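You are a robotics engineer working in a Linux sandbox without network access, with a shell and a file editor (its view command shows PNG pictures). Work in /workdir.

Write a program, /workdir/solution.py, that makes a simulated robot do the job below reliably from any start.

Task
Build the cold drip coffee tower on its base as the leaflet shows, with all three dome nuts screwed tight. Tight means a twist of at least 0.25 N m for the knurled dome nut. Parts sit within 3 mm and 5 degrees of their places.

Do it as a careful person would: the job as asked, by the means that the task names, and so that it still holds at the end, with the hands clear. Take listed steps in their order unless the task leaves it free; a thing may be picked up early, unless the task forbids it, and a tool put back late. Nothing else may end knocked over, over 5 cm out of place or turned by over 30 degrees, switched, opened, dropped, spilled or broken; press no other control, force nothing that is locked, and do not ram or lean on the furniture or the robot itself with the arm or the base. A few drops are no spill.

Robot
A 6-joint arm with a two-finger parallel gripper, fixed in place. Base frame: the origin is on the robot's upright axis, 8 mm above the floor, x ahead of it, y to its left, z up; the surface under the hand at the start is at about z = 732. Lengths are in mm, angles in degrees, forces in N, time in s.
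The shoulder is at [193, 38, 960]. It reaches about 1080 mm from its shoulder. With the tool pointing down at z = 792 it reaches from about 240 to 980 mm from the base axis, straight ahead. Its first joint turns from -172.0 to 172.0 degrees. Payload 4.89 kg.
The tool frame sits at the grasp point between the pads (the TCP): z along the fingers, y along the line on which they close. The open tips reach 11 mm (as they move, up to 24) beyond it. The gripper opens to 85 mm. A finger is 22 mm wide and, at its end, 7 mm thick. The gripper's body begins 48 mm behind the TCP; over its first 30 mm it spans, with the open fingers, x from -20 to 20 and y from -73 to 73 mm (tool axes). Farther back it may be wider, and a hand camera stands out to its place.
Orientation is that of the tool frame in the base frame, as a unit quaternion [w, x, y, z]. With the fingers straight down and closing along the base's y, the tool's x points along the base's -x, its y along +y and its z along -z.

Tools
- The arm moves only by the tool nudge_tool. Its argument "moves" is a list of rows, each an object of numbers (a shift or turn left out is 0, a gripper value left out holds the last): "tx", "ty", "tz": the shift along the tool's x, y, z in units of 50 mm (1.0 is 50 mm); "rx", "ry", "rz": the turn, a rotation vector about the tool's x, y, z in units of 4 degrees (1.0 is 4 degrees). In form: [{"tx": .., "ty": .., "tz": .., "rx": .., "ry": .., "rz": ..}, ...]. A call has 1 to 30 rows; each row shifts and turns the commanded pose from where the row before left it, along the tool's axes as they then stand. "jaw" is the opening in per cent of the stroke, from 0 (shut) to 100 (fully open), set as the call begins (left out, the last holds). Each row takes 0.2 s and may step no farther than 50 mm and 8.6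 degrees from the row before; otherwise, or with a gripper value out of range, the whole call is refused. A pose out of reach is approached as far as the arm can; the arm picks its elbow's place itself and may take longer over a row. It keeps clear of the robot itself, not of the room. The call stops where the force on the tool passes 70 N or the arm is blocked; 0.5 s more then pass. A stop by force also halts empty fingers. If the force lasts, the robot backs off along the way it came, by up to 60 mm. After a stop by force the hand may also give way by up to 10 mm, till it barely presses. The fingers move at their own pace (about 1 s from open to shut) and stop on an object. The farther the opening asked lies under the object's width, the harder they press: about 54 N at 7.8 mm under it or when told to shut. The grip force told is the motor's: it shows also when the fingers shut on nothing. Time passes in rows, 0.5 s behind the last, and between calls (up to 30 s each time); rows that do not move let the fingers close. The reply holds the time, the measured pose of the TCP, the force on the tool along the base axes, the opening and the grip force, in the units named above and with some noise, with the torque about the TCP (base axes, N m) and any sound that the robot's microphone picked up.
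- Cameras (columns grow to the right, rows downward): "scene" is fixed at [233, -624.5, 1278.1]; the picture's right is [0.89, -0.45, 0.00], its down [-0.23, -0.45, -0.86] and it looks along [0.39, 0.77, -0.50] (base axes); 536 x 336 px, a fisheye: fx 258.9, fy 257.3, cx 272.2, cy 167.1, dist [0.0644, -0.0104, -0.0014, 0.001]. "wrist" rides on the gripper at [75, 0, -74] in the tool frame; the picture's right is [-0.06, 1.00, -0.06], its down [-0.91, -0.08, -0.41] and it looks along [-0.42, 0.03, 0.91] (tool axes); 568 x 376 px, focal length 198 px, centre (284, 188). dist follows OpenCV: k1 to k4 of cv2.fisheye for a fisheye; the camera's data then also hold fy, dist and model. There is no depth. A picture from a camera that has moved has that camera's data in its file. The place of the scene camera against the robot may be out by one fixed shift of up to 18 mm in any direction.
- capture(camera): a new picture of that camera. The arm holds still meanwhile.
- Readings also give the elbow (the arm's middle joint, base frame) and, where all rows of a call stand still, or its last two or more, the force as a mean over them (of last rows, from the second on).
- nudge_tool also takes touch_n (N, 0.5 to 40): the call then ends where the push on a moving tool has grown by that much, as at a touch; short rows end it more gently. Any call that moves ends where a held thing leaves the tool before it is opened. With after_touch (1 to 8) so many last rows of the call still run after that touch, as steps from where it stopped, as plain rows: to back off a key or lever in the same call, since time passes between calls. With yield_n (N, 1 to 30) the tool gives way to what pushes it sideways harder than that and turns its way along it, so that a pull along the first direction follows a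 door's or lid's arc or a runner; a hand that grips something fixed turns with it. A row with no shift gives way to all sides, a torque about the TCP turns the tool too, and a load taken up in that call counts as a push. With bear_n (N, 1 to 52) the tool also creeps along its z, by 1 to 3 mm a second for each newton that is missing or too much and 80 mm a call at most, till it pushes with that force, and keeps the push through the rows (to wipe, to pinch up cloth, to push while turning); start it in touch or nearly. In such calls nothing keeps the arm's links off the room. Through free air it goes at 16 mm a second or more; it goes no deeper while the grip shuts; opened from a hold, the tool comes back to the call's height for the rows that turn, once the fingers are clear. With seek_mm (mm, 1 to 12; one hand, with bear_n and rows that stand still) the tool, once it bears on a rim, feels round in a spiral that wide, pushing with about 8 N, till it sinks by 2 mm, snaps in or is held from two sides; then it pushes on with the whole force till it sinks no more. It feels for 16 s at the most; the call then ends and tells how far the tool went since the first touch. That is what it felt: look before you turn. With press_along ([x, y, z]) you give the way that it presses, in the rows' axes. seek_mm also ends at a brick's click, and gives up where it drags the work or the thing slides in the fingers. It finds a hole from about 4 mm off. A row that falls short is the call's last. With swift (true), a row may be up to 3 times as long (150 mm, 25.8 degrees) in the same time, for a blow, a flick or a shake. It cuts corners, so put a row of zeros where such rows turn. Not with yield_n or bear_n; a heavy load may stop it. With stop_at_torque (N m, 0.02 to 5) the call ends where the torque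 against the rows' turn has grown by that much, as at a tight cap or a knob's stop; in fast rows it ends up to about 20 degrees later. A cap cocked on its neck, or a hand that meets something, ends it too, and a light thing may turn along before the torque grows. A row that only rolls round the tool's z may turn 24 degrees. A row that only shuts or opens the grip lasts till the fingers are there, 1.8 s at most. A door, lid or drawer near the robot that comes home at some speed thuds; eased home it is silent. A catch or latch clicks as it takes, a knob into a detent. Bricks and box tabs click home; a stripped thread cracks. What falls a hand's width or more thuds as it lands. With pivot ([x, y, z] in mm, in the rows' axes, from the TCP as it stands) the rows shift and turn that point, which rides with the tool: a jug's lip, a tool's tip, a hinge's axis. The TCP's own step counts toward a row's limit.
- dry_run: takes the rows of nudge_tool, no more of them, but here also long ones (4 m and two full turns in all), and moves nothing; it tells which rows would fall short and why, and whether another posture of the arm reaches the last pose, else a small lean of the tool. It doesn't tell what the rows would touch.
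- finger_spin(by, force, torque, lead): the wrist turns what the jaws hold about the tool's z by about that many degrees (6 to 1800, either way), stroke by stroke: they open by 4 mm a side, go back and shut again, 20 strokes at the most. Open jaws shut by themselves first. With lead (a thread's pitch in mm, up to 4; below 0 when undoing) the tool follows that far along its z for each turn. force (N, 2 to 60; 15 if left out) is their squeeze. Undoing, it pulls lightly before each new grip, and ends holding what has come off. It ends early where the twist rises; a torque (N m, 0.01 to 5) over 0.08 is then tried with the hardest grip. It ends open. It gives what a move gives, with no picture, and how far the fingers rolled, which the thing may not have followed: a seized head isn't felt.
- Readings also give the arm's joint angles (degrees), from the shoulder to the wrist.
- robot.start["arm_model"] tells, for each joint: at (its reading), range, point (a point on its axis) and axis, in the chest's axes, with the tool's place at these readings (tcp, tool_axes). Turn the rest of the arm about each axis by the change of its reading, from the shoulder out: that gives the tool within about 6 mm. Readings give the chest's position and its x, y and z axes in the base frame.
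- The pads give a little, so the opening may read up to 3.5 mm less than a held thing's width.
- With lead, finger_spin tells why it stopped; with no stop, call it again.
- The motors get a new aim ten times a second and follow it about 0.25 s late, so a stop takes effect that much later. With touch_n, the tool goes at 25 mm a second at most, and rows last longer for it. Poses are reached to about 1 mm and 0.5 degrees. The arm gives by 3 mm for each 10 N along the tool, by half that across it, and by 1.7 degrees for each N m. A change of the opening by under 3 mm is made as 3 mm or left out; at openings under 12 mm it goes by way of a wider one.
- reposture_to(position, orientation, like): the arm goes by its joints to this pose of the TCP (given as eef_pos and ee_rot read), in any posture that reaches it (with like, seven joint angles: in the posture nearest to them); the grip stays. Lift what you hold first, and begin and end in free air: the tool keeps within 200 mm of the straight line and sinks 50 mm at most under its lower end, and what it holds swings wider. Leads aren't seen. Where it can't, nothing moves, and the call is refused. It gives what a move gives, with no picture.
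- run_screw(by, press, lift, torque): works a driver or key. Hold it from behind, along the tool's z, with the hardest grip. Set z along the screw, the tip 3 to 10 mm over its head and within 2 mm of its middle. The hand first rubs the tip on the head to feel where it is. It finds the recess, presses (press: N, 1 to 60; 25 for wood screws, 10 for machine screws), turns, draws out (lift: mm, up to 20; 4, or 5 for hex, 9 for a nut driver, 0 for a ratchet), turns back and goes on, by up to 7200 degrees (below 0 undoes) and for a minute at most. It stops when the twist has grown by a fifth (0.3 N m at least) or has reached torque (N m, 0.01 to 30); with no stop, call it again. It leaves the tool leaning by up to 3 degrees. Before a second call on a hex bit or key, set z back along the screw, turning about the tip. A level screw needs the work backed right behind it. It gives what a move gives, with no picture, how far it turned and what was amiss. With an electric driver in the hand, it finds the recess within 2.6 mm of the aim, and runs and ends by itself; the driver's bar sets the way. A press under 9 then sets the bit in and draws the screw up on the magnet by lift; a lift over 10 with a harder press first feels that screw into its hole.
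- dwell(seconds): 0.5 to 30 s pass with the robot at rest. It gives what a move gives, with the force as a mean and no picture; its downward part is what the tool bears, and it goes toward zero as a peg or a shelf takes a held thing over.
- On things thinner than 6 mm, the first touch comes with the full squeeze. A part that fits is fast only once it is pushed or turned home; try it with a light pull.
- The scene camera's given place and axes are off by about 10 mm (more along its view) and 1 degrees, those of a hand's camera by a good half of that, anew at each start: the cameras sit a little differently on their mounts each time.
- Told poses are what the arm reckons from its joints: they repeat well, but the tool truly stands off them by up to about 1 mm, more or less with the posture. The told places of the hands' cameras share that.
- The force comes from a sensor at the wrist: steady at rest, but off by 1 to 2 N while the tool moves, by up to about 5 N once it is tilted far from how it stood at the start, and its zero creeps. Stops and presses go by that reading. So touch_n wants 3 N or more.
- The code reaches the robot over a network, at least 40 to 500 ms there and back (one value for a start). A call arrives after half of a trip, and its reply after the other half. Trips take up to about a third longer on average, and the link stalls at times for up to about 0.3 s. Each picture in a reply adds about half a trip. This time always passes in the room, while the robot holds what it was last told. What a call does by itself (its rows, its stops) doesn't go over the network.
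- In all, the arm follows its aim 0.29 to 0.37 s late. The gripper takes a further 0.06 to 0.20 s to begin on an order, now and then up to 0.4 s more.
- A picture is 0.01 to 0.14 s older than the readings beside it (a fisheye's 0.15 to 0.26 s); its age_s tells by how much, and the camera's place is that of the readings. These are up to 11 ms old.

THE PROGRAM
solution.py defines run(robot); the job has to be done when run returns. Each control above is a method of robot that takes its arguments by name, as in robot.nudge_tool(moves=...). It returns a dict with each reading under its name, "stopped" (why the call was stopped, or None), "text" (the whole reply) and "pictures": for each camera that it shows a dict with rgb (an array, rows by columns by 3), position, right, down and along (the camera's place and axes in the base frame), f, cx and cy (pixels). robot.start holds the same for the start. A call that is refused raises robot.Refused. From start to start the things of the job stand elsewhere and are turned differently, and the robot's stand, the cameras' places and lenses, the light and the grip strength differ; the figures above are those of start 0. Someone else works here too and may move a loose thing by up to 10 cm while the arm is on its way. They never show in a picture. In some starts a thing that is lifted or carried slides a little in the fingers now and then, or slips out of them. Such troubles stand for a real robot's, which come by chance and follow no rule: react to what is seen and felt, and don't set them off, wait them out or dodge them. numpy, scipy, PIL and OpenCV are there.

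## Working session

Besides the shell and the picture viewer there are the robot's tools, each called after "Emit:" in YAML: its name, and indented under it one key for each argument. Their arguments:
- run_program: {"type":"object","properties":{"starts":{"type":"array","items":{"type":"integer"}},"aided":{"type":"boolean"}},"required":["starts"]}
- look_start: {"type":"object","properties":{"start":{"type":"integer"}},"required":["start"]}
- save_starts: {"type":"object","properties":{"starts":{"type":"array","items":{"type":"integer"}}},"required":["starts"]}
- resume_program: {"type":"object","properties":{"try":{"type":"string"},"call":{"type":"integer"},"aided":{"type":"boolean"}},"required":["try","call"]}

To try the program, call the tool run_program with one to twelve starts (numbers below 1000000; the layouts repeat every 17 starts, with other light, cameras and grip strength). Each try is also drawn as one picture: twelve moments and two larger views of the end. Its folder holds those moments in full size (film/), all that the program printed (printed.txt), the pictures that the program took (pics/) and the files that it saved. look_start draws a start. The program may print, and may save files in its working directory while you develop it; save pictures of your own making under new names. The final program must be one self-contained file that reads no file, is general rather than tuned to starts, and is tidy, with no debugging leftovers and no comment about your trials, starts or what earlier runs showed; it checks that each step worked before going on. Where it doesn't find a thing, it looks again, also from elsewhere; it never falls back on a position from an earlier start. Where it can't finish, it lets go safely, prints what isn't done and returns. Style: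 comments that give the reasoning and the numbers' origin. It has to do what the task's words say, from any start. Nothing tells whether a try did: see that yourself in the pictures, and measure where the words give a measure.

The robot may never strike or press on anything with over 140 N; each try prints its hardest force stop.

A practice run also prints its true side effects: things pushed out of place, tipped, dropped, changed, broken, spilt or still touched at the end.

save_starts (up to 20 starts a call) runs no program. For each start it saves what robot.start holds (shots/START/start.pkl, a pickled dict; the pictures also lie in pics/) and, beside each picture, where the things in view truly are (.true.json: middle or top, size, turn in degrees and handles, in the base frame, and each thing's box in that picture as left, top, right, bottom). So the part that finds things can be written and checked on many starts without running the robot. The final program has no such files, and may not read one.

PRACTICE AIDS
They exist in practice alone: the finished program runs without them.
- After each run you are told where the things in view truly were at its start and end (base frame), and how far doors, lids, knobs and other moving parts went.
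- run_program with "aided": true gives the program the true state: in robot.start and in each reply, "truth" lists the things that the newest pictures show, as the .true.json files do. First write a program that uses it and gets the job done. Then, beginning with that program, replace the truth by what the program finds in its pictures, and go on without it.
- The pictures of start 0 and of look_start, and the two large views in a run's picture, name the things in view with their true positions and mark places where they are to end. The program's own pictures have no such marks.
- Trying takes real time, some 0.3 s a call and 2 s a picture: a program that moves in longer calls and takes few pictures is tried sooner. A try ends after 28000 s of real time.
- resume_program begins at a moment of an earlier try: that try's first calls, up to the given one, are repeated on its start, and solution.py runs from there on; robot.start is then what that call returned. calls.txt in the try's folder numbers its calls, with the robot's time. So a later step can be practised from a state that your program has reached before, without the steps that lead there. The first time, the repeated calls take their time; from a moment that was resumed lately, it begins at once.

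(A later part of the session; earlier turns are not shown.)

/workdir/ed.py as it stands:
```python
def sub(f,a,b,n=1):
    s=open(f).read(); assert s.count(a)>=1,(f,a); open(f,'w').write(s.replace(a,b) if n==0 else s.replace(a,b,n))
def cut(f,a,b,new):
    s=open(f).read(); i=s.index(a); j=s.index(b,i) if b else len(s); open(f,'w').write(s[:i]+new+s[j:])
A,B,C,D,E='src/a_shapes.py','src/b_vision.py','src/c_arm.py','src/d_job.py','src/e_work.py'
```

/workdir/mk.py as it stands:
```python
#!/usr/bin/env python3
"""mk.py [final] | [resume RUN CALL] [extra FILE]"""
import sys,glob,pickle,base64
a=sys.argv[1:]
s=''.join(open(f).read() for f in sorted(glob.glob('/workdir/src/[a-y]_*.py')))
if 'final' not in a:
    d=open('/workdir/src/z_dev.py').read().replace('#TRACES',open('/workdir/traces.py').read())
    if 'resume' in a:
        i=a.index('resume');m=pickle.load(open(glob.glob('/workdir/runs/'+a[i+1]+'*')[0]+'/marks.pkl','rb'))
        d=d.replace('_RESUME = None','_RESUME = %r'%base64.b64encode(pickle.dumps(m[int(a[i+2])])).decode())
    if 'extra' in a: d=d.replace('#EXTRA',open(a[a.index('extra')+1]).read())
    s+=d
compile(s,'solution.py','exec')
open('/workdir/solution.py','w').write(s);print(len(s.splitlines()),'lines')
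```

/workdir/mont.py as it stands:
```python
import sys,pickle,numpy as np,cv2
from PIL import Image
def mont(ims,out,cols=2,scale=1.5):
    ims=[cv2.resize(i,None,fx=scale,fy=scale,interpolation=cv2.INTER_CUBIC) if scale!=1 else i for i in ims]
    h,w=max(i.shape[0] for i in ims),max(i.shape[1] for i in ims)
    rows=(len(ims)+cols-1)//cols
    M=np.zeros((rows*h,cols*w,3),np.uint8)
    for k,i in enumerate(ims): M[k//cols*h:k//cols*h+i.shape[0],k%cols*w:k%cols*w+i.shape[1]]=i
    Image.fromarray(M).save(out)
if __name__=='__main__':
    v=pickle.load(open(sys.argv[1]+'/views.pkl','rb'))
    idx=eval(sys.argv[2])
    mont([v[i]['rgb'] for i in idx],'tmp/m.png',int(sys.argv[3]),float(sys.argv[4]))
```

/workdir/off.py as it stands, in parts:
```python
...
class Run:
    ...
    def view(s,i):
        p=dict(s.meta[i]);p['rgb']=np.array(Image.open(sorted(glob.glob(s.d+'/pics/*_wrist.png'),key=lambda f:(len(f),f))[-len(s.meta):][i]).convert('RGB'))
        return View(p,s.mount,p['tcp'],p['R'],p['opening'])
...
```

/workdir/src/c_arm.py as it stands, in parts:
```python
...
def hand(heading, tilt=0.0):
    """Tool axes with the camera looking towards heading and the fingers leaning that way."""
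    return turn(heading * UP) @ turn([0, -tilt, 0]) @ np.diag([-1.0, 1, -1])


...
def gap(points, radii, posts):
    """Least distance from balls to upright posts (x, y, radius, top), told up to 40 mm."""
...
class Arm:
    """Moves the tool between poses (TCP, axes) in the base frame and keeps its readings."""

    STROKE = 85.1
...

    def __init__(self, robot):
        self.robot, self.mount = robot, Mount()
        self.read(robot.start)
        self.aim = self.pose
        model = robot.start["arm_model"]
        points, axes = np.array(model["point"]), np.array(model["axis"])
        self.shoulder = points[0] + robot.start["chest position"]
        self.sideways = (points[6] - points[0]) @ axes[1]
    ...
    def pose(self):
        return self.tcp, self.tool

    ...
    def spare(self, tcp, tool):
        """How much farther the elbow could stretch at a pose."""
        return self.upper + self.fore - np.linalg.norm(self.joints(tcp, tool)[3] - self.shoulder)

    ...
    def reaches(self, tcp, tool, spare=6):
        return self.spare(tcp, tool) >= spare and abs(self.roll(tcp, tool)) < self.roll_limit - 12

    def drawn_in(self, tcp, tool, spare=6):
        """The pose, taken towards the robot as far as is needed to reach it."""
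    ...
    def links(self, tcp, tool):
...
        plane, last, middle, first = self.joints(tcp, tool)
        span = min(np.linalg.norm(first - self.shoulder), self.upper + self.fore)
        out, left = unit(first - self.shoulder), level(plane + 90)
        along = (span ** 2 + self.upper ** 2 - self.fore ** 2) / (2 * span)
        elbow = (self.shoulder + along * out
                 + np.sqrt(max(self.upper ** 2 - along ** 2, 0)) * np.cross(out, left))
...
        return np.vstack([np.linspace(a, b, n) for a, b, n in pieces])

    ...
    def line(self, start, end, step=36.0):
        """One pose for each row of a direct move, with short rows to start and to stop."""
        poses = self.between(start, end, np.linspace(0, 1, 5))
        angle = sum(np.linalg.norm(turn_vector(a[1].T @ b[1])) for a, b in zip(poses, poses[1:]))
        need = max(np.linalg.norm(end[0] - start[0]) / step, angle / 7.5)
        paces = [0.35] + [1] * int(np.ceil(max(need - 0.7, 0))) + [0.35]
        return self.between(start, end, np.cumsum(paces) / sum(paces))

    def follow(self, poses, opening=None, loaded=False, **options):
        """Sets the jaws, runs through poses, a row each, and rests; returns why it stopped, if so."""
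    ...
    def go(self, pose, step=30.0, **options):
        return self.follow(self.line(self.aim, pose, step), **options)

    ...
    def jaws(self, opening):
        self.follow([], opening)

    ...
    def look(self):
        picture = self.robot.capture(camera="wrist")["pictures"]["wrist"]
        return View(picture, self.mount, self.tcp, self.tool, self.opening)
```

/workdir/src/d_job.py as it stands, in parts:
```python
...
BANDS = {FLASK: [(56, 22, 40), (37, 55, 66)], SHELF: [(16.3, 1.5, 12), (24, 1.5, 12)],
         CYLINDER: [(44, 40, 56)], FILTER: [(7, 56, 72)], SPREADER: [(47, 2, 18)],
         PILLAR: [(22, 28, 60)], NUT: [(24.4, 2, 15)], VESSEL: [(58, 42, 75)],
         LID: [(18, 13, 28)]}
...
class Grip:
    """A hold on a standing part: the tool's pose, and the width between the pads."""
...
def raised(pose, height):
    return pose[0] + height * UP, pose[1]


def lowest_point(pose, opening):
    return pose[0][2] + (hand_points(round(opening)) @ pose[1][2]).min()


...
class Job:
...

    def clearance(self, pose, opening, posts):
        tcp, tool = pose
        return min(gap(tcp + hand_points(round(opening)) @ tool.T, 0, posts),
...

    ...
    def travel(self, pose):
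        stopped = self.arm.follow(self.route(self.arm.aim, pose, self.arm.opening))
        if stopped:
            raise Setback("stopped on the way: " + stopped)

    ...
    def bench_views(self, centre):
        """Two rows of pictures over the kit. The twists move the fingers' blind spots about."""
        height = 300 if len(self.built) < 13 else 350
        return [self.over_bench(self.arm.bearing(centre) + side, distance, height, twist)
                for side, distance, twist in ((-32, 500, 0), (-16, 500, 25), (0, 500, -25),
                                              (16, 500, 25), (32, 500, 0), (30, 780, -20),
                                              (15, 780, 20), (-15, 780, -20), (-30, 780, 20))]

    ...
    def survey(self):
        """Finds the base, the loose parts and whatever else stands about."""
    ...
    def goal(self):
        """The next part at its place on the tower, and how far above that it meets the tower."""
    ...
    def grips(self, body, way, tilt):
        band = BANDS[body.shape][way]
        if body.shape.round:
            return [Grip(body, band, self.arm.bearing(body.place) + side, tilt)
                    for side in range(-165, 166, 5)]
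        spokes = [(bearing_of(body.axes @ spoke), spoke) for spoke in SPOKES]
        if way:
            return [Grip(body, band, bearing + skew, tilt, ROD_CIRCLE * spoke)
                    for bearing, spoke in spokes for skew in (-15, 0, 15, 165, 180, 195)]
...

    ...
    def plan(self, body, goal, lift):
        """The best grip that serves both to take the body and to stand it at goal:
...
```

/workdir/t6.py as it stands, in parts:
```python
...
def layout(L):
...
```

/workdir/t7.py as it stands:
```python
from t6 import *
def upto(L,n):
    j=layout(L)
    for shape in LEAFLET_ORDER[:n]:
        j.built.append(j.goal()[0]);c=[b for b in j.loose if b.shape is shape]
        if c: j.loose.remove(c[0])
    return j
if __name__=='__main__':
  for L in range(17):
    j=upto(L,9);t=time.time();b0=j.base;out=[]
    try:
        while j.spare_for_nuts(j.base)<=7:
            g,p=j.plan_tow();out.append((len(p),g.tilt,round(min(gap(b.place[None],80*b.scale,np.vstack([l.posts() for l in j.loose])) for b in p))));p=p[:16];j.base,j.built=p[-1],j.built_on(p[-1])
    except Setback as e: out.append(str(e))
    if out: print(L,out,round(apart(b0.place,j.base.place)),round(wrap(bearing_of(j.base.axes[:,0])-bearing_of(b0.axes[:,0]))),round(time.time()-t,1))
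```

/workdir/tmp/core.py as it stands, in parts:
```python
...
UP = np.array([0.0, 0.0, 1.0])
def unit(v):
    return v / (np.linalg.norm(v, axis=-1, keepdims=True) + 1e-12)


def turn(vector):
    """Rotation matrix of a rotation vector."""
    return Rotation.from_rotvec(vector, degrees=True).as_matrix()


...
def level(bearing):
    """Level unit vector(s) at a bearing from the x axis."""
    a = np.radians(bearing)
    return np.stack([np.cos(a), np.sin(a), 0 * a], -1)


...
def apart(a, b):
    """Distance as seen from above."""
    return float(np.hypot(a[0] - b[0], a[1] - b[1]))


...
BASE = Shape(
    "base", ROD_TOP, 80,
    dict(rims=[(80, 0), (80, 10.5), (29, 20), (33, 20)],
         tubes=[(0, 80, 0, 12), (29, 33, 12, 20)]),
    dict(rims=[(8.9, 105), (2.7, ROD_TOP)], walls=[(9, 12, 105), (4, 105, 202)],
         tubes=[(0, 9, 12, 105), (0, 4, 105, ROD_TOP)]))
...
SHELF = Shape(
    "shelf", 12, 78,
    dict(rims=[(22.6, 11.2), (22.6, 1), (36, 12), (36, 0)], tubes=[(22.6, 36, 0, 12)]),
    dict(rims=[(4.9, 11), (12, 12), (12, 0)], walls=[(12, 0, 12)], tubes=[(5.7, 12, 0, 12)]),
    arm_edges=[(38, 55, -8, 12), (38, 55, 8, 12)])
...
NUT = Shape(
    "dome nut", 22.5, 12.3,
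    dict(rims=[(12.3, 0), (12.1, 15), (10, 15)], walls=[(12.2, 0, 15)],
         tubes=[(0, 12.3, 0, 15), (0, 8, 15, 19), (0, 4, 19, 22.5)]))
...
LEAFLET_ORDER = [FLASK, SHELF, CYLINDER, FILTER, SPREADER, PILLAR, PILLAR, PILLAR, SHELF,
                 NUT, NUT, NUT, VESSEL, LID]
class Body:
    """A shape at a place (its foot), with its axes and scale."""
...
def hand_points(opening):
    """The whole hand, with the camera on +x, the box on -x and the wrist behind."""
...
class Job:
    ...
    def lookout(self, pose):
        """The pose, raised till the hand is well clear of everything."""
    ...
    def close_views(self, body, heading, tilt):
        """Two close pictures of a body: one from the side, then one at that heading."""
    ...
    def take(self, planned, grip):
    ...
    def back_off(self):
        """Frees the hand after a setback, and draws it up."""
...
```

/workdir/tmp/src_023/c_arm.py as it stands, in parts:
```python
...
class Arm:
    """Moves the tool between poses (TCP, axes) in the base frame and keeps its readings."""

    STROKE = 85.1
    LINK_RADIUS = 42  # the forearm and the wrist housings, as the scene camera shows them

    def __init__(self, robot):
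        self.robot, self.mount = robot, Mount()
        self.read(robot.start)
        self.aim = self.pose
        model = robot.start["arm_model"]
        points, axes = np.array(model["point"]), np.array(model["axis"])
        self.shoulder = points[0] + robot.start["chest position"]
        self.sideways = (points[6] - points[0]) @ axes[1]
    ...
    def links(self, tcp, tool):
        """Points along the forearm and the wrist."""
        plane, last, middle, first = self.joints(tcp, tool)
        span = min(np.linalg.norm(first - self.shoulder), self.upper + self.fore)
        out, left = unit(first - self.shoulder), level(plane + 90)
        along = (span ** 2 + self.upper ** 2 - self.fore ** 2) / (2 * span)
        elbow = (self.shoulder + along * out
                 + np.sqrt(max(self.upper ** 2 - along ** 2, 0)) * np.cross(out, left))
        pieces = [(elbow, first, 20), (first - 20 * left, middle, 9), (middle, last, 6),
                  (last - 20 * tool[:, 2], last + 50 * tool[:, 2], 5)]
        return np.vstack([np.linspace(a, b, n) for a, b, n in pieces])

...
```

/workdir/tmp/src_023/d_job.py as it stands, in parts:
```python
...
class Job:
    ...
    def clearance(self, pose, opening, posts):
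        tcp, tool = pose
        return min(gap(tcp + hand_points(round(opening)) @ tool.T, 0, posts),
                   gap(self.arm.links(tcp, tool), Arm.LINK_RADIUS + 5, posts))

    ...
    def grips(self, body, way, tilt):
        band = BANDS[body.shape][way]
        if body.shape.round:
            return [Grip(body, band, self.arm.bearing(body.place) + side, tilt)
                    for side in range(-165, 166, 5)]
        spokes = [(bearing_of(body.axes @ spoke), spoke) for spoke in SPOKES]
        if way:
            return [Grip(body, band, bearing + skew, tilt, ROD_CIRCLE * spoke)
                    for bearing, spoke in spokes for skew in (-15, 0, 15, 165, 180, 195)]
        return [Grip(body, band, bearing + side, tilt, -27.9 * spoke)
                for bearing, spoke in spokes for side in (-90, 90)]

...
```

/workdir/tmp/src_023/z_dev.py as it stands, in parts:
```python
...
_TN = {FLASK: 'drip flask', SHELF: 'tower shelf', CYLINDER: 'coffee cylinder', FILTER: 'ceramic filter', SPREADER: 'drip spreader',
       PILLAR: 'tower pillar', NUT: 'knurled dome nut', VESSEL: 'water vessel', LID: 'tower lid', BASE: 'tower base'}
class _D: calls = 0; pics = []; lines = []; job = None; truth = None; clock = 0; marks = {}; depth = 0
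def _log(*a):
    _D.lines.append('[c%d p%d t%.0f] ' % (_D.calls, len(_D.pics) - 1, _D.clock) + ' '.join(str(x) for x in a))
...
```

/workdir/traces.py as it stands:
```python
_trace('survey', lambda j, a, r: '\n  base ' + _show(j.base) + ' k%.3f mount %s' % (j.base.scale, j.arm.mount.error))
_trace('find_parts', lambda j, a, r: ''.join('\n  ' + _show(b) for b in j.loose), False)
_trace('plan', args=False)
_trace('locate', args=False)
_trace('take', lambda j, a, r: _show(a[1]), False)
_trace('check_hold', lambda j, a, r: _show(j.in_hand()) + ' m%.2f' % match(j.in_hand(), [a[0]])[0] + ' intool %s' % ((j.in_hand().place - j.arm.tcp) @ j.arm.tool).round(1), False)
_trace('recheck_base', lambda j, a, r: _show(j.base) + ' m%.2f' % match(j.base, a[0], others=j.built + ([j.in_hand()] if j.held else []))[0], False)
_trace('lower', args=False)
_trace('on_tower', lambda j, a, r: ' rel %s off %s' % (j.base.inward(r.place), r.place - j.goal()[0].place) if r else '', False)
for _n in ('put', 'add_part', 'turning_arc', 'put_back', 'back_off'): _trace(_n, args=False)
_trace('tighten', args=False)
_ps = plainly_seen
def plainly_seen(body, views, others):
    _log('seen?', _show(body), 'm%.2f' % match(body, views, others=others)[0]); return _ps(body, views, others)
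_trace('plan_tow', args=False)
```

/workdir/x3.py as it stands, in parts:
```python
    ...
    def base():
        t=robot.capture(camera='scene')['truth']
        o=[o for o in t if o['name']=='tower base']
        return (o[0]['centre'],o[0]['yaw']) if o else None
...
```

```bash
cd /workdir && python3 - <<'E'
from ed import *
sub(C,"    LINK_RADIUS = 42  # the forearm and the wrist housings, as the scene camera shows them\n","    LINK_RADIUS = 55  # the forearm and the wrist's housings measure 42; the rest is margin\n")
sub(C,'''        """Points along the forearm and the wrist."""''','''        """Points along the wrist and the forearm, which ends 67 mm past the wrist's first axis."""''')
sub(C,'''        pieces = [(elbow, first, 20), (first - 20 * left, middle, 9), (middle, last, 6),
                  (last - 20 * tool[:, 2], last + 50 * tool[:, 2], 5)]''','''        pieces = [(elbow, first + 25 * unit(first - elbow), 20), (first - 20 * left, middle, 9),
                  (middle, last, 6), (last - 20 * tool[:, 2], last + 50 * tool[:, 2], 5)]''')
sub(D,"Arm.LINK_RADIUS + 5","Arm.LINK_RADIUS")
sub(D,'''        return [Grip(body, band, bearing + side, tilt, -27.9 * spoke)
                for bearing, spoke in spokes for side in (-90, 90)]''','''        return [Grip(body, band, bearing + skew + side, tilt, -27.9 * turn(skew * UP) @ spoke)
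                for bearing, spoke in spokes for side in (-90, 90) for skew in (-15, 0, 15)]''')
E
python3 t6.py
```

```text
0 D872 y-39 ask 2/17 elf 0/12 der 0/12 ter 0/13 der 0/19 lar 14/16 lar 6/15 lar 26/19 elf 45/42 nut 11/16 nut 4/14 nut 0/13 sel 2/13 lid 6/13  5
1 D777 y55 ask 2/18 elf 0/12 der 0/12 ter 0/12 der 0/19 lar 0/14 lar 0/14 lar 0/14 elf 26/20 nut 0/14 nut 0/13 nut 0/13 sel 0/12 lid 0/12  5
2 D844 y-36 ask 2/16 elf 0/13 der 0/12 ter 0/12 der 8/21 lar 11/16 lar 2/14 lar 0/14 elf 0/14 nut 8/15 nut 0/13 nut 0/13 sel 0/12 lid 2/13  4
3 D808 y-52 ask 2/17 elf 0/12 der 0/12 ter 0/12 der 0/19 lar 0/14 lar 0/14 lar 0/14 elf 22/17 nut 0/14 nut 0/13 nut 45/26 sel 0/12 lid 0/12  6
4 D903 y-50 ask 2/16 elf 6/14 der 6/13 ter 8/14 der 6/20 lar 18/18 lar 18/17 lar 0/14 elf 14/16 nut 18/17 nut 14/16 nut 0/13 sel 11/14 lid 14/15  6
5 D772 y-46 ask 2/16 elf 0/13 der 0/12 ter 0/12 der 0/19 lar 0/14 lar 0/14 lar 0/14 elf2 45/33 nut 0/14 nut 0/13 nut 0/13 sel 0/12 lid 0/12  4
6 D849 y43 ask 2/16 elf 0/13 der 0/12 ter 0/12 der 0/20 lar 11/16 lar 4/15 lar 0/14 elf 30/20 nut 8/14 nut 2/13 nut 0/13 sel 14/15 lid 2/13  5
7 D757 y-15 ask 4/22 elf 0/12 der 0/13 ter 0/12 der 0/20 lar 0/14 lar 0/14 lar 0/14 elf 11/15 nut 0/13 nut 0/13 nut 0/13 sel 0/12 lid 0/12  5
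8 D772 y-3 ask 2/15 elf 2/13 der 0/12 ter 0/12 der 0/19 lar 0/14 lar 0/14 lar 0/14 elf 8/16 nut 0/13 nut 0/13 nut 0/13 sel 0/12 lid 0/12  4
9 D744 y51 ask 0/15 elf 2/14 der 0/12 ter 0/12 der 0/19 lar 0/14 lar 0/14 lar 0/14 elf2 30/28 nut 0/13 nut 0/13 nut 0/13 sel 0/12 lid 0/12  4
10 D785 y20 ask 2/19 elf 0/12 der 0/13 ter 0/12 der 0/19 lar 0/14 lar 0/14 lar 0/14 elf 0/13 nut 0/13 nut 0/13 nut 0/13 sel 0/12 lid 0/12  4
11 D918 y-3 ask 2/17 elf 14/19 der 14/16 ter 11/15 der 8/22 lar 30/20 lar 8/16 lar 6/15 elf 35/20 nut 26/18 nut 6/14 sel 14/15 lid 18/16  7
12 D866 y-32 ask 4/22 elf 0/12 der 2/13 ter 0/12 der 11/22 lar 14/17 lar 2/15 lar 0/14 elf 40/30 nut 11/15 nut 2/14 nut 0/14 sel 0/13 lid 4/13  6
13 D711 y-8 ask 2/16 elf 0/13 der 0/12 ter 0/12 der 0/19 lar 0/14 lar 0/14 lar 0/14 elf 0/13 nut 0/13 nut 0/13 nut 0/13 sel 0/12 lid 0/12  4
14 D803 y-16 ask 2/18 elf 0/13 der 0/12 ter 0/12 der 0/19 lar 2/15 lar 0/14 lar 0/14 elf2 40/32 nut 0/13 nut 0/13 nut 0/13 sel 0/12 lid 0/12  5
15 D898 y11 ask 0/14 elf 11/15 der 8/14 ter 8/14 der 6/20 lar 26/18 lar 6/15 lar 2/15 elf 35/21 nut 22/18 nut 4/14 **dome nut** sel 11/14 lid 14/15  7
16 D923 y8 ask 4/19 elf 14/17 der 14/16 ter 11/15 der 8/23 lar 30/19 lar 11/16 lar 6/15 elf 35/21 nut 26/18 nut 8/14 nut 4/14 sel 14/15 lid 18/16  8
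```

```bash
cd /workdir && cat > t10.py <<'E'
from t7 import *
def best(j,b,ways):
    posts=j.posts(but=b);out=[]
    for way in ways:
      for tilt in (0,8,14,18,22,26,30,35,40,45,-15,-22,-30,-38,-45,-52,-60):
        for g in j.grips(b,way,tilt):
            if not j.arm.reaches(*g.pose,2) or lowest_point(g.pose,g.width+16)<j.base.place[2]: continue
            h=gap(g.tcp+hand_points(round(g.width+16))@g.tool.T,0,posts);l=gap(j.arm.links(*g.pose),42,posts)
            out.append((round(min(h,l),1),round(h),round(l),way,tilt,round(g.heading),round(j.arm.spare(*g.pose))))
    return sorted(out)[::-1][:4]
for L,n,sh in ((15,9,NUT),(3,9,NUT),(0,8,SHELF),(12,8,SHELF),(5,8,SHELF),(14,8,SHELF)):
  for k in (0.92,1.08):
    j=layout(L)
    for b in [j.base]+j.loose: b.scale=k
    b=max([b for b in j.loose if b.shape is sh],key=lambda b:apart(b.place,j.arm.shoulder))
    print(L,k,j.base.place,b.place,'bare',best(j,b,range(len(BANDS[sh])))[:2])
    for shape in LEAFLET_ORDER[:n]:
        j.built.append(j.goal()[0]);c=[x for x in j.loose if x.shape is shape and x is not b]
        if c: j.loose.remove(c[0])
    print('     built',best(j,b,range(len(BANDS[sh]))))
E
python3 t10.py; grep -A16 -m1 find_parts runs/023_start28/log.txt | grep nut
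```

```text
15 0.92 [ 948. -136.  737.] [1062.  -85.  737.] bare [(np.float64(14.1), 14, 16, 0, 45, -40, 35), (np.float64(14.1), 14, 16, 0, -45, 140, 35)]
     built [(np.float64(11.9), 12, 14, 0, -52, 140, 37), (np.float64(9.9), 10, 16, 0, -60, 140, 33), (np.float64(8.8), 11, 9, 0, 45, -40, 35), (np.float64(8.8), 11, 9, 0, -45, 140, 35)]
15 1.08 [ 948. -136.  737.] [1062.  -85.  737.] bare [(np.float64(5.5), 5, 21, 0, 45, -35, 43), (np.float64(5.5), 5, 21, 0, -45, 145, 43)]
     built [(np.float64(4.4), 4, 7, 0, -52, 140, 37), (np.float64(3.6), 5, 4, 0, 45, -40, 35), (np.float64(3.6), 5, 4, 0, -45, 140, 35), (np.float64(3.5), 3, 8, 0, -60, 140, 33)]
3 0.92 [ 792. -344.  737.] [ 940. -305.  737.] bare [(np.float64(33.8), 34, 34, 0, 8, 46, 9), (np.float64(32.5), 35, 32, 0, 8, 41, 12)]
     built [(40.0, 40, 40, 0, -60, 96, 40), (40.0, 40, 40, 0, -60, 91, 28), (np.float64(38.7), 39, 40, 0, -60, 101, 51), (np.float64(38.1), 40, 38, 0, -60, 86, 16)]
3 1.08 [ 792. -344.  737.] [ 940. -305.  737.] bare [(np.float64(16.0), 16, 22, 0, 40, -74, 68), (np.float64(16.0), 16, 19, 0, 40, -79, 57)]
     built [(np.float64(32.0), 32, 35, 0, -60, 91, 28), (np.float64(30.5), 32, 31, 0, -60, 86, 16), (np.float64(29.2), 29, 40, 0, -60, 96, 40), (np.float64(28.2), 28, 30, 0, -52, 96, 46)]
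0 0.92 [ 920. -145.  732.] [1117.06   58.13  732.  ] bare [(np.float64(28.0), 31, 28, 1, -52, 143, 2), (np.float64(16.0), 16, 32, 0, 45, -7, 5)]
     built [(40.0, 40, 40, 1, -52, 143, 2), (np.float64(26.3), 40, 26, 0, 45, -7, 5), (np.float64(-42.1), 28, -42, 0, -52, 203, 3)]
0 1.08 [ 920. -145.  732.] [1117.06   58.13  732.  ] bare [(np.float64(39.3), 39, 40, 1, -45, 143, 5), (np.float64(20.8), 28, 21, 1, -52, 143, 6)]
     built [(40.0, 40, 40, 1, 45, 323, 5), (40.0, 40, 40, 1, -45, 143, 5), (np.float64(39.8), 40, 40, 1, -52, 143, 6), (np.float64(20.5), 40, 21, 0, 45, -7, 3)]
12 0.92 [ 919. -112.  738.] [1055.06   47.21  738.  ] bare [(40.0, 40, 40, 0, -38, -219, 7), (np.float64(33.4), 33, 40, 0, -45, -219, 14)]
     built [(40.0, 40, 40, 0, 45, -39, 14), (40.0, 40, 40, 0, -45, -219, 14), (40.0, 40, 40, 0, -52, -219, 15), (np.float64(39.7), 40, 40, 0, 40, -39, 10)]
12 1.08 [ 919. -112.  738.] [1055.06   47.21  738.  ] bare [(np.float64(34.8), 40, 35, 0, -38, -219, 4), (np.float64(29.3), 29, 40, 0, -45, -219, 10)]
     built [(40.0, 40, 40, 0, 45, -39, 10), (40.0, 40, 40, 0, -45, -219, 10), (40.0, 40, 40, 0, -52, -219, 11), (np.float64(32.0), 40, 32, 0, 40, -39, 6)]
5 0.92 [830. -62. 749.] [1060.22   61.58  749.  ] bare [(np.float64(26.3), 40, 26, 1, 8, 334, 6), (np.float64(26.2), 37, 26, 1, -45, 139, 71)]
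     built [(np.float64(32.0), 40, 32, 1, -52, 139, 72), (np.float64(27.0), 40, 27, 1, -52, 154, 101), (np.float64(26.3), 40, 26, 1, 8, 334, 6), (np.float64(25.0), 40, 25, 1, 8, 349, 9)]
5 1.08 [830. -62. 749.] [1060.22   61.58  749.  ] bare [(np.float64(29.9), 35, 30, 1, -45, 139, 79), (np.float64(24.9), 34, 25, 1, -45, 154, 106)]
     built [(np.float64(34.5), 40, 34, 1, -52, 139, 80), (np.float64(29.6), 40, 30, 1, -52, 154, 109), (np.float64(23.6), 40, 24, 1, 45, 319, 79), (np.float64(23.6), 40, 24, 1, -45, 139, 79)]
14 0.92 [ 850. -146.  735.] [1110.24   46.22  735.  ] bare [(40.0, 40, 40, 1, -38, 146, 12), (np.float64(38.1), 38, 40, 1, -45, 146, 19)]
     built [(40.0, 40, 40, 1, 45, 326, 19), (40.0, 40, 40, 1, 40, 326, 14), (40.0, 40, 40, 1, 35, 326, 7), (40.0, 40, 40, 1, -38, 146, 12)]
14 1.08 [ 850. -146.  735.] [1110.24   46.22  735.  ] bare [(np.float64(36.7), 37, 40, 1, -30, 146, 5), (np.float64(36.0), 36, 40, 1, 30, 326, 5)]
     built [(40.0, 40, 40, 1, 45, 326, 24), (40.0, 40, 40, 1, 40, 326, 20), (40.0, 40, 40, 1, 35, 326, 13), (40.0, 40, 40, 1, -38, 146, 17)]
  dome nut@[825.86 -99.39 742.12] lean0.0 err[-0.1 -0.4  1.1] tilt0
  dome nut@[ 679.86 -180.39  742.12] lean0.0 err[-0.1 -1.4  1.1] tilt0
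  dome nut@[1031.86  217.61  742.12] lean0.0 err[ 0.9 -1.4  1.1] tilt0
```

```bash
cd /workdir && cat > x3.py <<'E'
def _run(robot):
    j=Job(robot);a=j.arm
    def base():
        t=robot.capture(camera='scene')['truth']; a.look(); t=t+_D.pics[-1]['truth']
        o=[o for o in t if o['name']=='tower base']
        if not o: return j.base
        o=o[0];z0,z1=o['foot_top_z']
        return Body(BASE,np.r_[o['centre'][:2],z0],turn((o['yaw']+90)*UP),(z1-z0)/204.5)
    def gaps(pose):
        L=a.links(*pose);p=j.base.posts()
        g=[gap(x[None],42,p) for x in L];k=int(np.argmin(g))
        return 'link%d %.1f hand %.1f'%(k,g[k],gap(pose[0]+hand_points(round(a.opening))@pose[1].T,0,p)),min(g)
    def probe(tag,f,n):
        j.base=base()
        a.go(raised(f(0),260));a.go(f(0),15);print(tag,'start',gaps(a.pose)[0])
        for i in range(1,n):
            if gaps(f(i))[1]>22: continue
            a.go(f(i),3)
            hit=[k for k in a.reply if 'leant' in k]
            if hit or np.hypot(*a.reply['force'][:2])>5 or gaps(a.pose)[1]<-12:
                break
        print('  ',i,gaps(a.pose)[0],hit,a.reply['force'],'moved',(base().place-j.base.place)[:2],'spare %.0f'%a.spare(*a.pose))
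        a.go(f(0),10);a.go(a.drawn_in(*raised(f(0),260)))
    a.jaws(40)
    a.go((np.array([850,-60,1100.]),hand(0,20)));j.base=base()
    if j.base.place[0]<930:
        probe('side',lambda i:(np.array([1062,95-3*i,792.]),hand(-3,40)),30)
        probe('under first',lambda i:(np.array([1085,-22,880.-3*i]),hand(-8,35)),25)
        probe('under middle',lambda i:(np.array([1050,-165,880.-3*i]),hand(-15,35)),25)
    else:
        P=np.array([1055,-80,790.])
        probe('left',lambda i:(P,hand(-40-1*i,45)),25)
        probe('right',lambda i:(P,hand(-40+1*i,45)),25)
E
./mk.py extra x3.py
```

```text
1661 lines
```

Emit:
run_program:
  starts: [29,32]
  aided: true

```text
start 29: the program ran to its end; ended at 83 s after 48 calls; force stops 0; side effects: none; picture: runs/026_start29/film.png
truly, at the start (base frame, mm): drip flask middle [793.0, 2.0, 769.0], turned -34.0 degrees; tower shelf middle [1069.0, 40.0, 744.0], turned -114.0 degrees; tower shelf middle [862.0, 119.0, 744.0], turned -120.0 degrees; coffee cylinder middle [767.0, -188.0, 764.0], turned 43.0 degrees; ceramic filter middle [563.0, -198.0, 773.0], turned -144.0 degrees; drip spreader middle [990.0, 183.0, 747.0], turned -160.0 degrees; tower pillar middle [923.0, 215.0, 766.0], turned 114.0 degrees; tower pillar middle [640.0, -115.0, 766.0], turned -35.0 degrees; tower pillar middle [743.0, 104.0, 766.0], turned -160.0 degrees; water vessel middle [659.0, -38.0, 773.0], turned -46.0 degrees; tower lid middle [677.0, -165.0, 751.0], turned 84.0 degrees; knurled dome nut middle [802.0, -256.0, 749.0], turned 80.0 degrees; knurled dome nut middle [921.0, 24.0, 749.0], turned -153.0 degrees; knurled dome nut middle [581.0, -101.0, 749.0], turned 166.0 degrees; filter lid middle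 [490.0, -373.0, 753.0], turned -163.0 degrees; filter cup middle [572.0, -416.0, 765.0], turned 179.0 degrees
truly, at the end (base frame, mm): drip flask middle [793.0, 2.0, 769.0], turned -34.0 degrees; tower shelf middle [1069.0, 40.0, 744.0], turned -114.0 degrees; tower shelf middle [862.0, 119.0, 744.0], turned -120.0 degrees; coffee cylinder middle [767.0, -188.0, 764.0], turned 43.0 degrees; ceramic filter middle [563.0, -198.0, 773.0], turned -144.0 degrees; drip spreader middle [990.0, 183.0, 747.0], turned -160.0 degrees; tower pillar middle [923.0, 215.0, 766.0], turned 114.0 degrees; tower pillar middle [640.0, -115.0, 766.0], turned -35.0 degrees; tower pillar middle [743.0, 104.0, 766.0], turned -160.0 degrees; water vessel middle [659.0, -38.0, 773.0], turned -46.0 degrees; tower lid middle [677.0, -165.0, 751.0], turned 84.0 degrees; knurled dome nut middle [802.0, -256.0, 749.0], turned 80.0 degrees; knurled dome nut middle [921.0, 24.0, 749.0], turned -153.0 degrees; knurled dome nut middle [581.0, -101.0, 749.0], turned 166.0 degrees; drip tower leaflet middle [1104.0, -233.0, 873.0], turned -121.0 degrees; tower base middle [917.0, -114.0, 833.0], turned -128.0 degrees
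side start link19 38.8 hand 40.0
   25 link19 -2.0 hand 37.1 ['the forearm leant on something, up to 4 N'] [-0.4, 0.0, -0.7] moved [-1. -2.] spare 57
under first start link0 40.0 hand 29.3
   13 link19 12.0 hand 28.8 ['the forearm leant on something, up to 15 N'] [-0.7, -0.6, -0.6] moved [-1. -2.] spare 22
under middle start link0 40.0 hand 15.5
   14 link27 38.7 hand 3.4 [] [-6.5, 1.5, 46.3] moved [1. 0.] spare 41
built 0 calls 48 pics 14 clock 83 real 59 cpu 1

start 32: the program ran to its end; ended at 44 s after 27 calls; force stops 0; side effects: none; picture: runs/026_start32/film.png
truly, at the start (base frame, mm): drip flask middle [707.0, -220.0, 772.0], turned 138.0 degrees; tower shelf middle [1072.0, 72.0, 743.0], turned -39.0 degrees; tower shelf middle [923.0, 172.0, 743.0], turned -115.0 degrees; coffee cylinder middle [906.0, -356.0, 767.0], turned 128.0 degrees; ceramic filter middle [882.0, 40.0, 777.0], turned 174.0 degrees; drip spreader middle [799.0, -173.0, 746.0], turned -70.0 degrees; tower pillar middle [804.0, 65.0, 769.0], turned 68.0 degrees; tower pillar middle [690.0, -13.0, 769.0], turned -38.0 degrees; tower pillar middle [611.0, -88.0, 769.0], turned -162.0 degrees; water vessel middle [829.0, -259.0, 777.0], turned -37.0 degrees; tower lid middle [663.0, -142.0, 752.0], turned 50.0 degrees; knurled dome nut middle [1062.0, -85.0, 749.0], turned 134.0 degrees; knurled dome nut middle [595.0, -181.0, 749.0], turned 83.0 degrees; knurled dome nut middle [784.0, -10.0, 749.0], turned 20.0 degrees; filter lid middle [525.0, -254.0, 751.0], turned -154.0 degrees; filter cup middle [557.0, -357.0, 762.0], turned -95.0 degrees
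truly, at the end (base frame, mm): drip flask middle [707.0, -220.0, 772.0], turned 138.0 degrees; tower shelf middle [1072.0, 72.0, 743.0], turned -39.0 degrees; tower shelf middle [923.0, 172.0, 743.0], turned -115.0 degrees; coffee cylinder middle [906.0, -356.0, 767.0], turned 128.0 degrees; ceramic filter middle [882.0, 40.0, 777.0], turned 174.0 degrees; drip spreader middle [799.0, -173.0, 746.0], turned -70.0 degrees; tower pillar middle [804.0, 65.0, 769.0], turned 68.0 degrees; tower pillar middle [690.0, -13.0, 769.0], turned -38.0 degrees; tower pillar middle [611.0, -88.0, 769.0], turned -162.0 degrees; water vessel middle [829.0, -259.0, 777.0], turned -37.0 degrees; tower lid middle [663.0, -142.0, 752.0], turned 50.0 degrees; knurled dome nut middle [1062.0, -85.0, 749.0], turned 134.0 degrees; knurled dome nut middle [595.0, -181.0, 749.0], turned 83.0 degrees; knurled dome nut middle [784.0, -10.0, 749.0], turned 20.0 degrees; drip tower leaflet middle [1186.0, -160.0, 859.0], turned -133.0 degrees; tower base middle [934.0, -122.0, 847.0], turned -92.0 degrees
left start link19 2.0 hand 10.2
   1 link19 -0.7 hand 5.7 ['the forearm leant on something, up to 12 N'] [-0.7, 0.8, 1.6] moved [-1.  8.] spare 36
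right start link19 12.4 hand 5.5
   9 link39 18.7 hand 1.0 [] [-1.5, 7.8, 1.7] moved [0. 0.] spare 50
built 0 calls 27 pics 10 clock 44 real 34 cpu 0
```

```bash
cd /workdir && python3 - <<'E'
from ed import *
sub(C,"    LINK_RADIUS = 55  # the forearm and the wrist's housings measure 42; the rest is margin\n","    LINK_RADIUS = 50  # the forearm and the wrist's housings measure 40, but have corners\n")
sub(C,"first + 25 * unit","first + 30 * unit")
sub(D,'''        return min(gap(tcp + hand_points(round(opening)) @ tool.T, 0, posts),
                   gap(self.arm.links(tcp, tool), Arm.LINK_RADIUS, posts))''','''        return min(gap(tcp + hand_points(round(opening)) @ tool.T, 0, posts),
                   0.7 * gap(self.arm.links(tcp, tool), Arm.LINK_RADIUS, posts))''')
sub(D,'''    def clearance(self, pose, opening, posts):
''','''    def clearance(self, pose, opening, posts):
        """Room round the hand; that round the arm counts less, as no force stop guards it."""
''')
E
cat > x5.py <<'E'
def _run(robot):
    j=Job(robot);a=j.arm;j.survey();rng=np.random.default_rng(int(abs(a.mount.error[0])*1000))
    for b in sorted(j.loose,key=lambda b:-b.shape.height):
        try:
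            c,g,h=j.plan(b,b,40)
            if g is None or abs(g.tilt)>20: continue
            j.take(b,g);t=rng.uniform(0,40)*rng.choice([-1,1]);h=a.bearing(b.place)+rng.uniform(-90,90)
            j.travel(j.lookout((b.place+[0,0,245],hand(h,t))))
            a.follow(a.line(a.aim,(a.aim[0]-60*level(a.bearing(b.place)+rng.uniform(-60,60))+20*UP,a.aim[1])),opening=a.opening+12);j.held=None
            _log('DROP',b.shape.name,b.place,t)
        except Setback as e: print(b.shape.name,e);j.back_off()
    _log('VIEWS');j.bench_views(j.base.place)
    T={}
    for p in _D.pics[-9:]:
        for o in p['truth']:
            if o['name'] in _TN.values(): T[tuple(o['centre'])]=o
    print(' '.join('%s:%s'%(o['name'][-4:],o.get('tilt')) for o in T.values()))
    for o in T.values():
        if o.get('tilt',0)>20:
            b=Body(NUT,np.r_[o['centre'][:2],o['foot_top_z'][1]-22],np.eye(3),1);j.close_views(b,a.bearing(b.place),20);_log('CLOSE',o)
E
./mk.py extra x5.py
```

```text
1649 lines
```

Emit:
run_program:
  starts: [26,27,30,24]
  aided: true

```text
start 26: the program ran to its end; ended at 426 s after 224 calls; force stops 0; side effects: tower nut1 was dropped, not set down; tower tube was dropped, not set down; tower tank was dropped, not set down; tower filter was dropped, not set down; picture: runs/027_start26/film.png
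truly, at the start (base frame, mm): drip flask middle [675.0, -129.0, 779.0], turned 66.0 degrees; tower shelf middle [953.0, 75.0, 750.0], turned 30.0 degrees; tower shelf middle [795.0, 240.0, 750.0], turned -15.0 degrees; coffee cylinder middle [559.0, -52.0, 774.0], turned 67.0 degrees; ceramic filter middle [550.0, -215.0, 783.0], turned -105.0 degrees; drip spreader middle [498.0, -144.0, 753.0], turned -56.0 degrees; tower pillar middle [468.0, -86.0, 776.0], turned 128.0 degrees; tower pillar middle [669.0, 142.0, 776.0], turned -94.0 degrees; tower pillar middle [769.0, 110.0, 776.0], turned -42.0 degrees; water vessel middle [687.0, -229.0, 784.0], turned -144.0 degrees; tower lid middle [498.0, 4.0, 759.0], turned -14.0 degrees; knurled dome nut middle [558.0, 29.0, 756.0], turned -124.0 degrees; knurled dome nut middle [605.0, -14.0, 756.0], turned -8.0 degrees; knurled dome nut middle [607.0, -139.0, 756.0], turned 49.0 degrees; tower base middle [804.0, -34.0, 853.0], turned -161.0 degrees
truly, at the end (base frame, mm): 
flask the flask is no longer where it was
dome nut stopped on the way: the arm fell short
dome nut stopped on the way: stopped in row 5: the held thing left the tool; the commanded pose is now the measured one

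built 0 calls 224 pics 84 clock 426 real 384 cpu 47

start 27: the program ran to its end; ended at 626 s after 291 calls; force stops 0; side effects: tower nut2 was dropped, not set down; tower tube was dropped, not set down; tower nut1 was dropped, not set down; tower flask was dropped, not set down; tower tank was dropped, not set down; the hand isn't clear of tower tube; picture: runs/027_start27/film.png
truly, at the start (base frame, mm): drip flask middle [667.0, -35.0, 772.0], turned 131.0 degrees; tower shelf middle [947.0, 170.0, 746.0], turned -132.0 degrees; tower shelf middle [800.0, 307.0, 746.0], turned -73.0 degrees; coffee cylinder middle [648.0, -200.0, 767.0], turned 56.0 degrees; ceramic filter middle [796.0, -155.0, 775.0], turned -160.0 degrees; drip spreader middle [668.0, 150.0, 749.0], turned -24.0 degrees; tower pillar middle [545.0, -6.0, 769.0], turned -155.0 degrees; tower pillar middle [524.0, 37.0, 769.0], turned 62.0 degrees; tower pillar middle [772.0, 170.0, 769.0], turned -62.0 degrees; water vessel middle [629.0, 73.0, 776.0], turned 26.0 degrees; tower lid middle [532.0, -71.0, 753.0], turned -179.0 degrees; knurled dome nut middle [692.0, -111.0, 751.0], turned -146.0 degrees; knurled dome nut middle [724.0, 158.0, 751.0], turned 114.0 degrees; knurled dome nut middle [564.0, -161.0, 751.0], turned 23.0 degrees; filter cup middle [530.0, -235.0, 767.0], turned -81.0 degrees; filter lid middle [435.0, -177.0, 755.0], turned -149.0 degrees
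truly, at the end (base frame, mm): drip flask middle [596.0, -34.0, 766.0], turned 15.0 degrees; tower shelf middle [628.0, 166.0, 746.0], turned 63.0 degrees; coffee cylinder middle [720.0, -161.0, 767.0], turned 116.0 degrees; ceramic filter middle [726.0, -138.0, 750.0], turned -103.0 degrees; tower pillar middle [523.0, -14.0, 750.0], turned -107.0 degrees; tower pillar middle [621.0, 34.0, 750.0], turned 87.0 degrees; tower lid middle [526.0, -77.0, 753.0], turned -129.0 degrees; knurled dome nut middle [765.0, -104.0, 751.0], turned -147.0 degrees; knurled dome nut middle [725.0, -221.0, 751.0], turned -171.0 degrees; tasting glass middle [655.0, -302.0, 782.0], turned -99.0 degrees; tower base middle [845.0, 17.0, 837.0], turned -68.0 degrees; drip tower leaflet middle [1025.0, -142.0, 881.0], turned -116.0 degrees; drip filter leaflet middle [790.0, -607.0, 881.0], turned -121.0 degrees
dome nut the dome nut is no longer where it was
lask:91 helf:6 helf:180 nder:180 lter:102 ader:0 llar:90 llar:90 llar:90 ssel:90  lid:0  nut:0  nut:0  nut:90 base:0
built 0 calls 291 pics 115 clock 625 real 480 cpu 33

start 30: the program ran to its end; ended at 487 s after 267 calls; force stops 0; side effects: tower spreader on the floor; tower pillar1 on the floor; tower nut2 was dropped, not set down; tower nut1 was dropped, not set down; tower tank was dropped, not set down; tower flask was dropped, not set down; picture: runs/027_start30/film.png
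truly, at the start (base frame, mm): drip flask middle [588.0, -459.0, 775.0], turned -102.0 degrees; tower shelf middle [868.0, -161.0, 748.0], turned 13.0 degrees; tower shelf middle [793.0, -2.0, 748.0], turned -146.0 degrees; coffee cylinder middle [613.0, -155.0, 770.0], turned -36.0 degrees; ceramic filter middle [459.0, -433.0, 779.0], turned 180.0 degrees; drip spreader middle [367.0, -252.0, 751.0], turned -107.0 degrees; tower pillar middle [601.0, -335.0, 772.0], turned 3.0 degrees; tower pillar middle [395.0, -382.0, 772.0], turned -125.0 degrees; tower pillar middle [670.0, -110.0, 772.0], turned 11.0 degrees; water vessel middle [504.0, -505.0, 779.0], turned 11.0 degrees; tower lid middle [527.0, -356.0, 756.0], turned 136.0 degrees; knurled dome nut middle [631.0, -87.0, 753.0], turned 71.0 degrees; knurled dome nut middle [486.0, -314.0, 753.0], turned -104.0 degrees; knurled dome nut middle [554.0, -233.0, 753.0], turned -10.0 degrees; tower base middle [714.0, -281.0, 844.0], turned -122.0 degrees; thumb nut middle [914.0, 129.0, 750.0], turned -111.0 degrees
truly, at the end (base frame, mm): 
dome nut the dome nut is no longer where it was

built 0 calls 267 pics 97 clock 486 real 399 cpu 32

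start 24: the program ran to its end; ended at 501 s after 251 calls; force stops 0; side effects: tower nut0 on the floor; tower pillar1 on the floor; tower pillar2 was dropped, not set down; picture: runs/027_start24/film.png
truly, at the start (base frame, mm): drip flask middle [778.0, -195.0, 776.0], turned 127.0 degrees; tower shelf middle [986.0, 175.0, 750.0], turned 72.0 degrees; tower shelf middle [830.0, 245.0, 750.0], turned 163.0 degrees; coffee cylinder middle [661.0, -242.0, 771.0], turned 118.0 degrees; ceramic filter middle [516.0, -113.0, 779.0], turned -73.0 degrees; drip spreader middle [553.0, -152.0, 753.0], turned -23.0 degrees; tower pillar middle [768.0, 72.0, 773.0], turned 104.0 degrees; tower pillar middle [578.0, -28.0, 773.0], turned -1.0 degrees; tower pillar middle [753.0, 156.0, 773.0], turned -82.0 degrees; water vessel middle [632.0, 32.0, 780.0], turned -122.0 degrees; tower lid middle [695.0, -131.0, 758.0], turned -73.0 degrees; knurled dome nut middle [682.0, 154.0, 755.0], turned 70.0 degrees; knurled dome nut middle [848.0, 111.0, 755.0], turned 161.0 degrees; knurled dome nut middle [633.0, -79.0, 755.0], turned 28.0 degrees; tower base middle [814.0, -69.0, 839.0], turned -111.0 degrees; filter lid middle [463.0, -255.0, 759.0], turned -106.0 degrees
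truly, at the end (base frame, mm): drip flask middle [695.0, -332.0, 770.0], turned -40.0 degrees; tower shelf middle [874.0, 202.0, 757.0], turned -160.0 degrees; tower shelf middle [830.0, 245.0, 750.0], turned 163.0 degrees; coffee cylinder middle [650.0, -243.0, 771.0], turned 120.0 degrees; drip spreader middle [536.0, -121.0, 753.0], turned 82.0 degrees; tower pillar middle [735.0, 53.0, 754.0], turned -99.0 degrees; tower pillar middle [319.0, 50.0, 14.0], turned 12.0 degrees; tower pillar middle [728.0, 159.0, 754.0], turned -76.0 degrees; water vessel middle [575.0, -21.0, 772.0], turned 138.0 degrees; tower lid middle [742.0, -147.0, 758.0], turned -77.0 degrees; knurled dome nut middle [258.0, 427.0, 15.0], turned 42.0 degrees; knurled dome nut middle [937.0, 34.0, 755.0], turned 144.0 degrees; knurled dome nut middle [661.0, -183.0, 755.0], turned 121.0 degrees
pillar the pillar is no longer where it was
coffee cylinder the coffee cylinder is no longer where it was
shelf something is in the way of the shelf
lask:92 helf:7 helf:0 nder:0 lter:102 ader:0 llar:90 llar:90 llar:90 ssel:90  lid:0  nut:0  nut:0  nut:0 base:0
^^^^^^^^^^^^^^^^^^^^^^^^^^^^^^^^^^^^^^^^^^^^^^
  File "solution.py", line 937, in travel
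    raise Setback("stopped on the way: " + stopped)
<run_path>.Setback: stopped on the way: the arm fell short

built 0 calls 251 pics 97 clock 501 real 428 cpu 49
```

```bash
cd /workdir && grep -B3 'fell short' runs/027_start26/log.txt | cut -c1-260 | head -8; grep -B6 'Traceback' runs/027_start24/log.txt | cut -c1-260; grep -c . runs/027_start26/log.txt; tail -12 runs/027_start26/log.txt | cut -c1-200; grep 'CLOSE' runs/027_start27/log.txt | cut -c1-220 | head -4
```

```text
[c154 p57 t298]     . nudge_tool moves=2 jaw=49.57 -> [464.1, -45.1, 1008.6] F [0.3, 0.3, 0.2] T [-0.04, 0.07, -0.01] o 42.4 0.0   
[c155 p57 t304]     . nudge_tool moves=28 -> [606.7, -139.3, 842.1] F [0.5, 0.2, 0.8] T [-0.03, 0.07, -0.02] o 42.4 0.0   
[c157 p58 t309]     . nudge_tool moves=16 -> [610.0, -141.5, 837.3] F [-6.8, 3.5, 56.3] T [-1.86, 0.21, -0.2] o 43.6 9.2   
[c157 p58 t309] !! take Setback: stopped on the way: the arm fell short
[c245 p93 t488]     . nudge_tool moves=14 -> [507.2, -293.9, 828.1] F [0.7, -0.5, 0.6] T [0.08, 0.15, 0.03] o 31.3 0.0   
[c246 p94 t488] CLOSE {'name': 'ceramic filter', 'centre': [514.0, -299.0, 755.0], 'size': [33.0, 33.0, 69.0], 'yaw': 11.0, 'tilt': 102, 'foot_top_z': [725.0, 785.0]}
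[c247 p94 t493]     . nudge_tool moves=19 -> [735.0, 53.0, 812.8] F [-1.0, -0.3, 1.1] T [0.03, -0.13, 0.0] o 31.3 0.1   
[c249 p95 t497]     . nudge_tool moves=14 -> [726.8, 52.2, 811.7] F [1.1, -1.0, 1.1] T [0.12, 0.25, 0.1] o 31.3 0.0   
[c250 p96 t497] CLOSE {'name': 'tower pillar', 'centre': [735.0, 53.0, 754.0], 'size': [19.0, 19.0, 56.0], 'yaw': -99.0, 'tilt': 90, 'foot_top_z': [741.0, 768.0]}
[c251 p96 t501]     . nudge_tool moves=30 -> [319.2, 50.7, 799.7] F [-1.0, 0.1, 0.5] T [-0.01, -0.12, -0.01] o 31.3 0.0  {'out of reach, approached as far as the arm can': "row 17 (row 17: the arm would meet the robot's body; short by 29.0 mm and 0.0 degrees)"
[c251 p96 t501] Traceback (most recent call last):
250
[c206 p74 t392] DROP shelf [790.33 224.67 743.36] -27.9111829706564
[c206 p74 t392] plan  => (29.00, grip(h-60 t30 w25.8), -60.00) 
[c206 p74 t392] VIEWS
[c207 p74 t399]     . nudge_tool moves=24 -> [473.2, -284.2, 1040.6] F [0.1, 0.6, -0.1] T [-0.08, 0.05, 0.0] o 27.9 0.0   
[c209 p75 t402]     . nudge_tool moves=10 -> [534.5, -159.4, 1040.7] F [-0.3, -0.3, -0.1] T [0.04, -0.02, 0.0] o 27.9 0.1   
[c211 p76 t404]     . nudge_tool moves=9 -> [559.6, -21.9, 1039.7] F [0.0, -0.4, 0.4] T [0.05, 0.02, -0.01] o 27.9 0.0   
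[c213 p77 t408]     . nudge_tool moves=14 -> [546.3, 115.6, 1039.7] F [0.1, -0.2, -0.1] T [0.02, 0.03, -0.01] o 27.9 0.1   
[c215 p78 t411]     . nudge_tool moves=9 -> [495.4, 245.6, 1039.8] F [0.1, -0.2, 0.0] T [0.03, 0.03, 0.0] o 27.9 0.2   
[c217 p79 t415]     . nudge_tool moves=14 -> [751.6, 359.7, 1039.6] F [-0.2, 0.0, -0.1] T [-0.02, 0.0, -0.01] o 27.9 0.1   
[c219 p80 t418]     . nudge_tool moves=12 -> [821.3, 167.9, 1040.2] F [0.1, 0.4, 0.2] T [-0.06, 0.05, 0.0] o 27.9 0.1   
[c221 p81 t423]     . nudge_tool moves=18 -> [803.2, -235.0, 1040.6] F [0.2, 0.5, -0.1] T [-0.08, 0.06, -0.01] o 27.9 0.0   
[c223 p82 t426]     . nudge_tool moves=12 -> [717.7, -419.7, 1039.5] F [0.4, 0.4, 0.4] T [-0.06, 0.08, -0.01] o 27.9 0.0   
[c259 p98 t548] CLOSE {'name': 'drip flask', 'centre': [596.0, -34.0, 766.0], 'size': [54.0, 54.0, 63.0], 'yaw': 15.0, 'tilt': 91, 'foot_top_z': [738.0, 794.0]}
[c263 p100 t557] CLOSE {'name': 'tower shelf', 'centre': [628.0, 166.0, 746.0], 'size': [132.0, 117.0, 11.0], 'yaw': 63.0, 'tilt': 180, 'foot_top_z': [740.0, 751.0]}
[c267 p102 t567] CLOSE {'name': 'coffee cylinder', 'centre': [720.0, -161.0, 767.0], 'size': [51.0, 51.0, 54.0], 'yaw': 116.0, 'tilt': 180, 'foot_top_z': [740.0, 794.0]}
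[c271 p104 t576] CLOSE {'name': 'ceramic filter', 'centre': [726.0, -138.0, 750.0], 'size': [34.0, 34.0, 71.0], 'yaw': -103.0, 'tilt': 102, 'foot_top_z': [719.0, 781.0]}
```

```bash
cd /workdir && python3 -c "
from off import *
r=Run('027_start27')
n=len(r.meta)
ims=[r.view(i).rgb[20:260,130:440] for i in range(n-20,n)]
mont(ims,'tmp/a.png',5,1)
"
```

```text
(no output)
```

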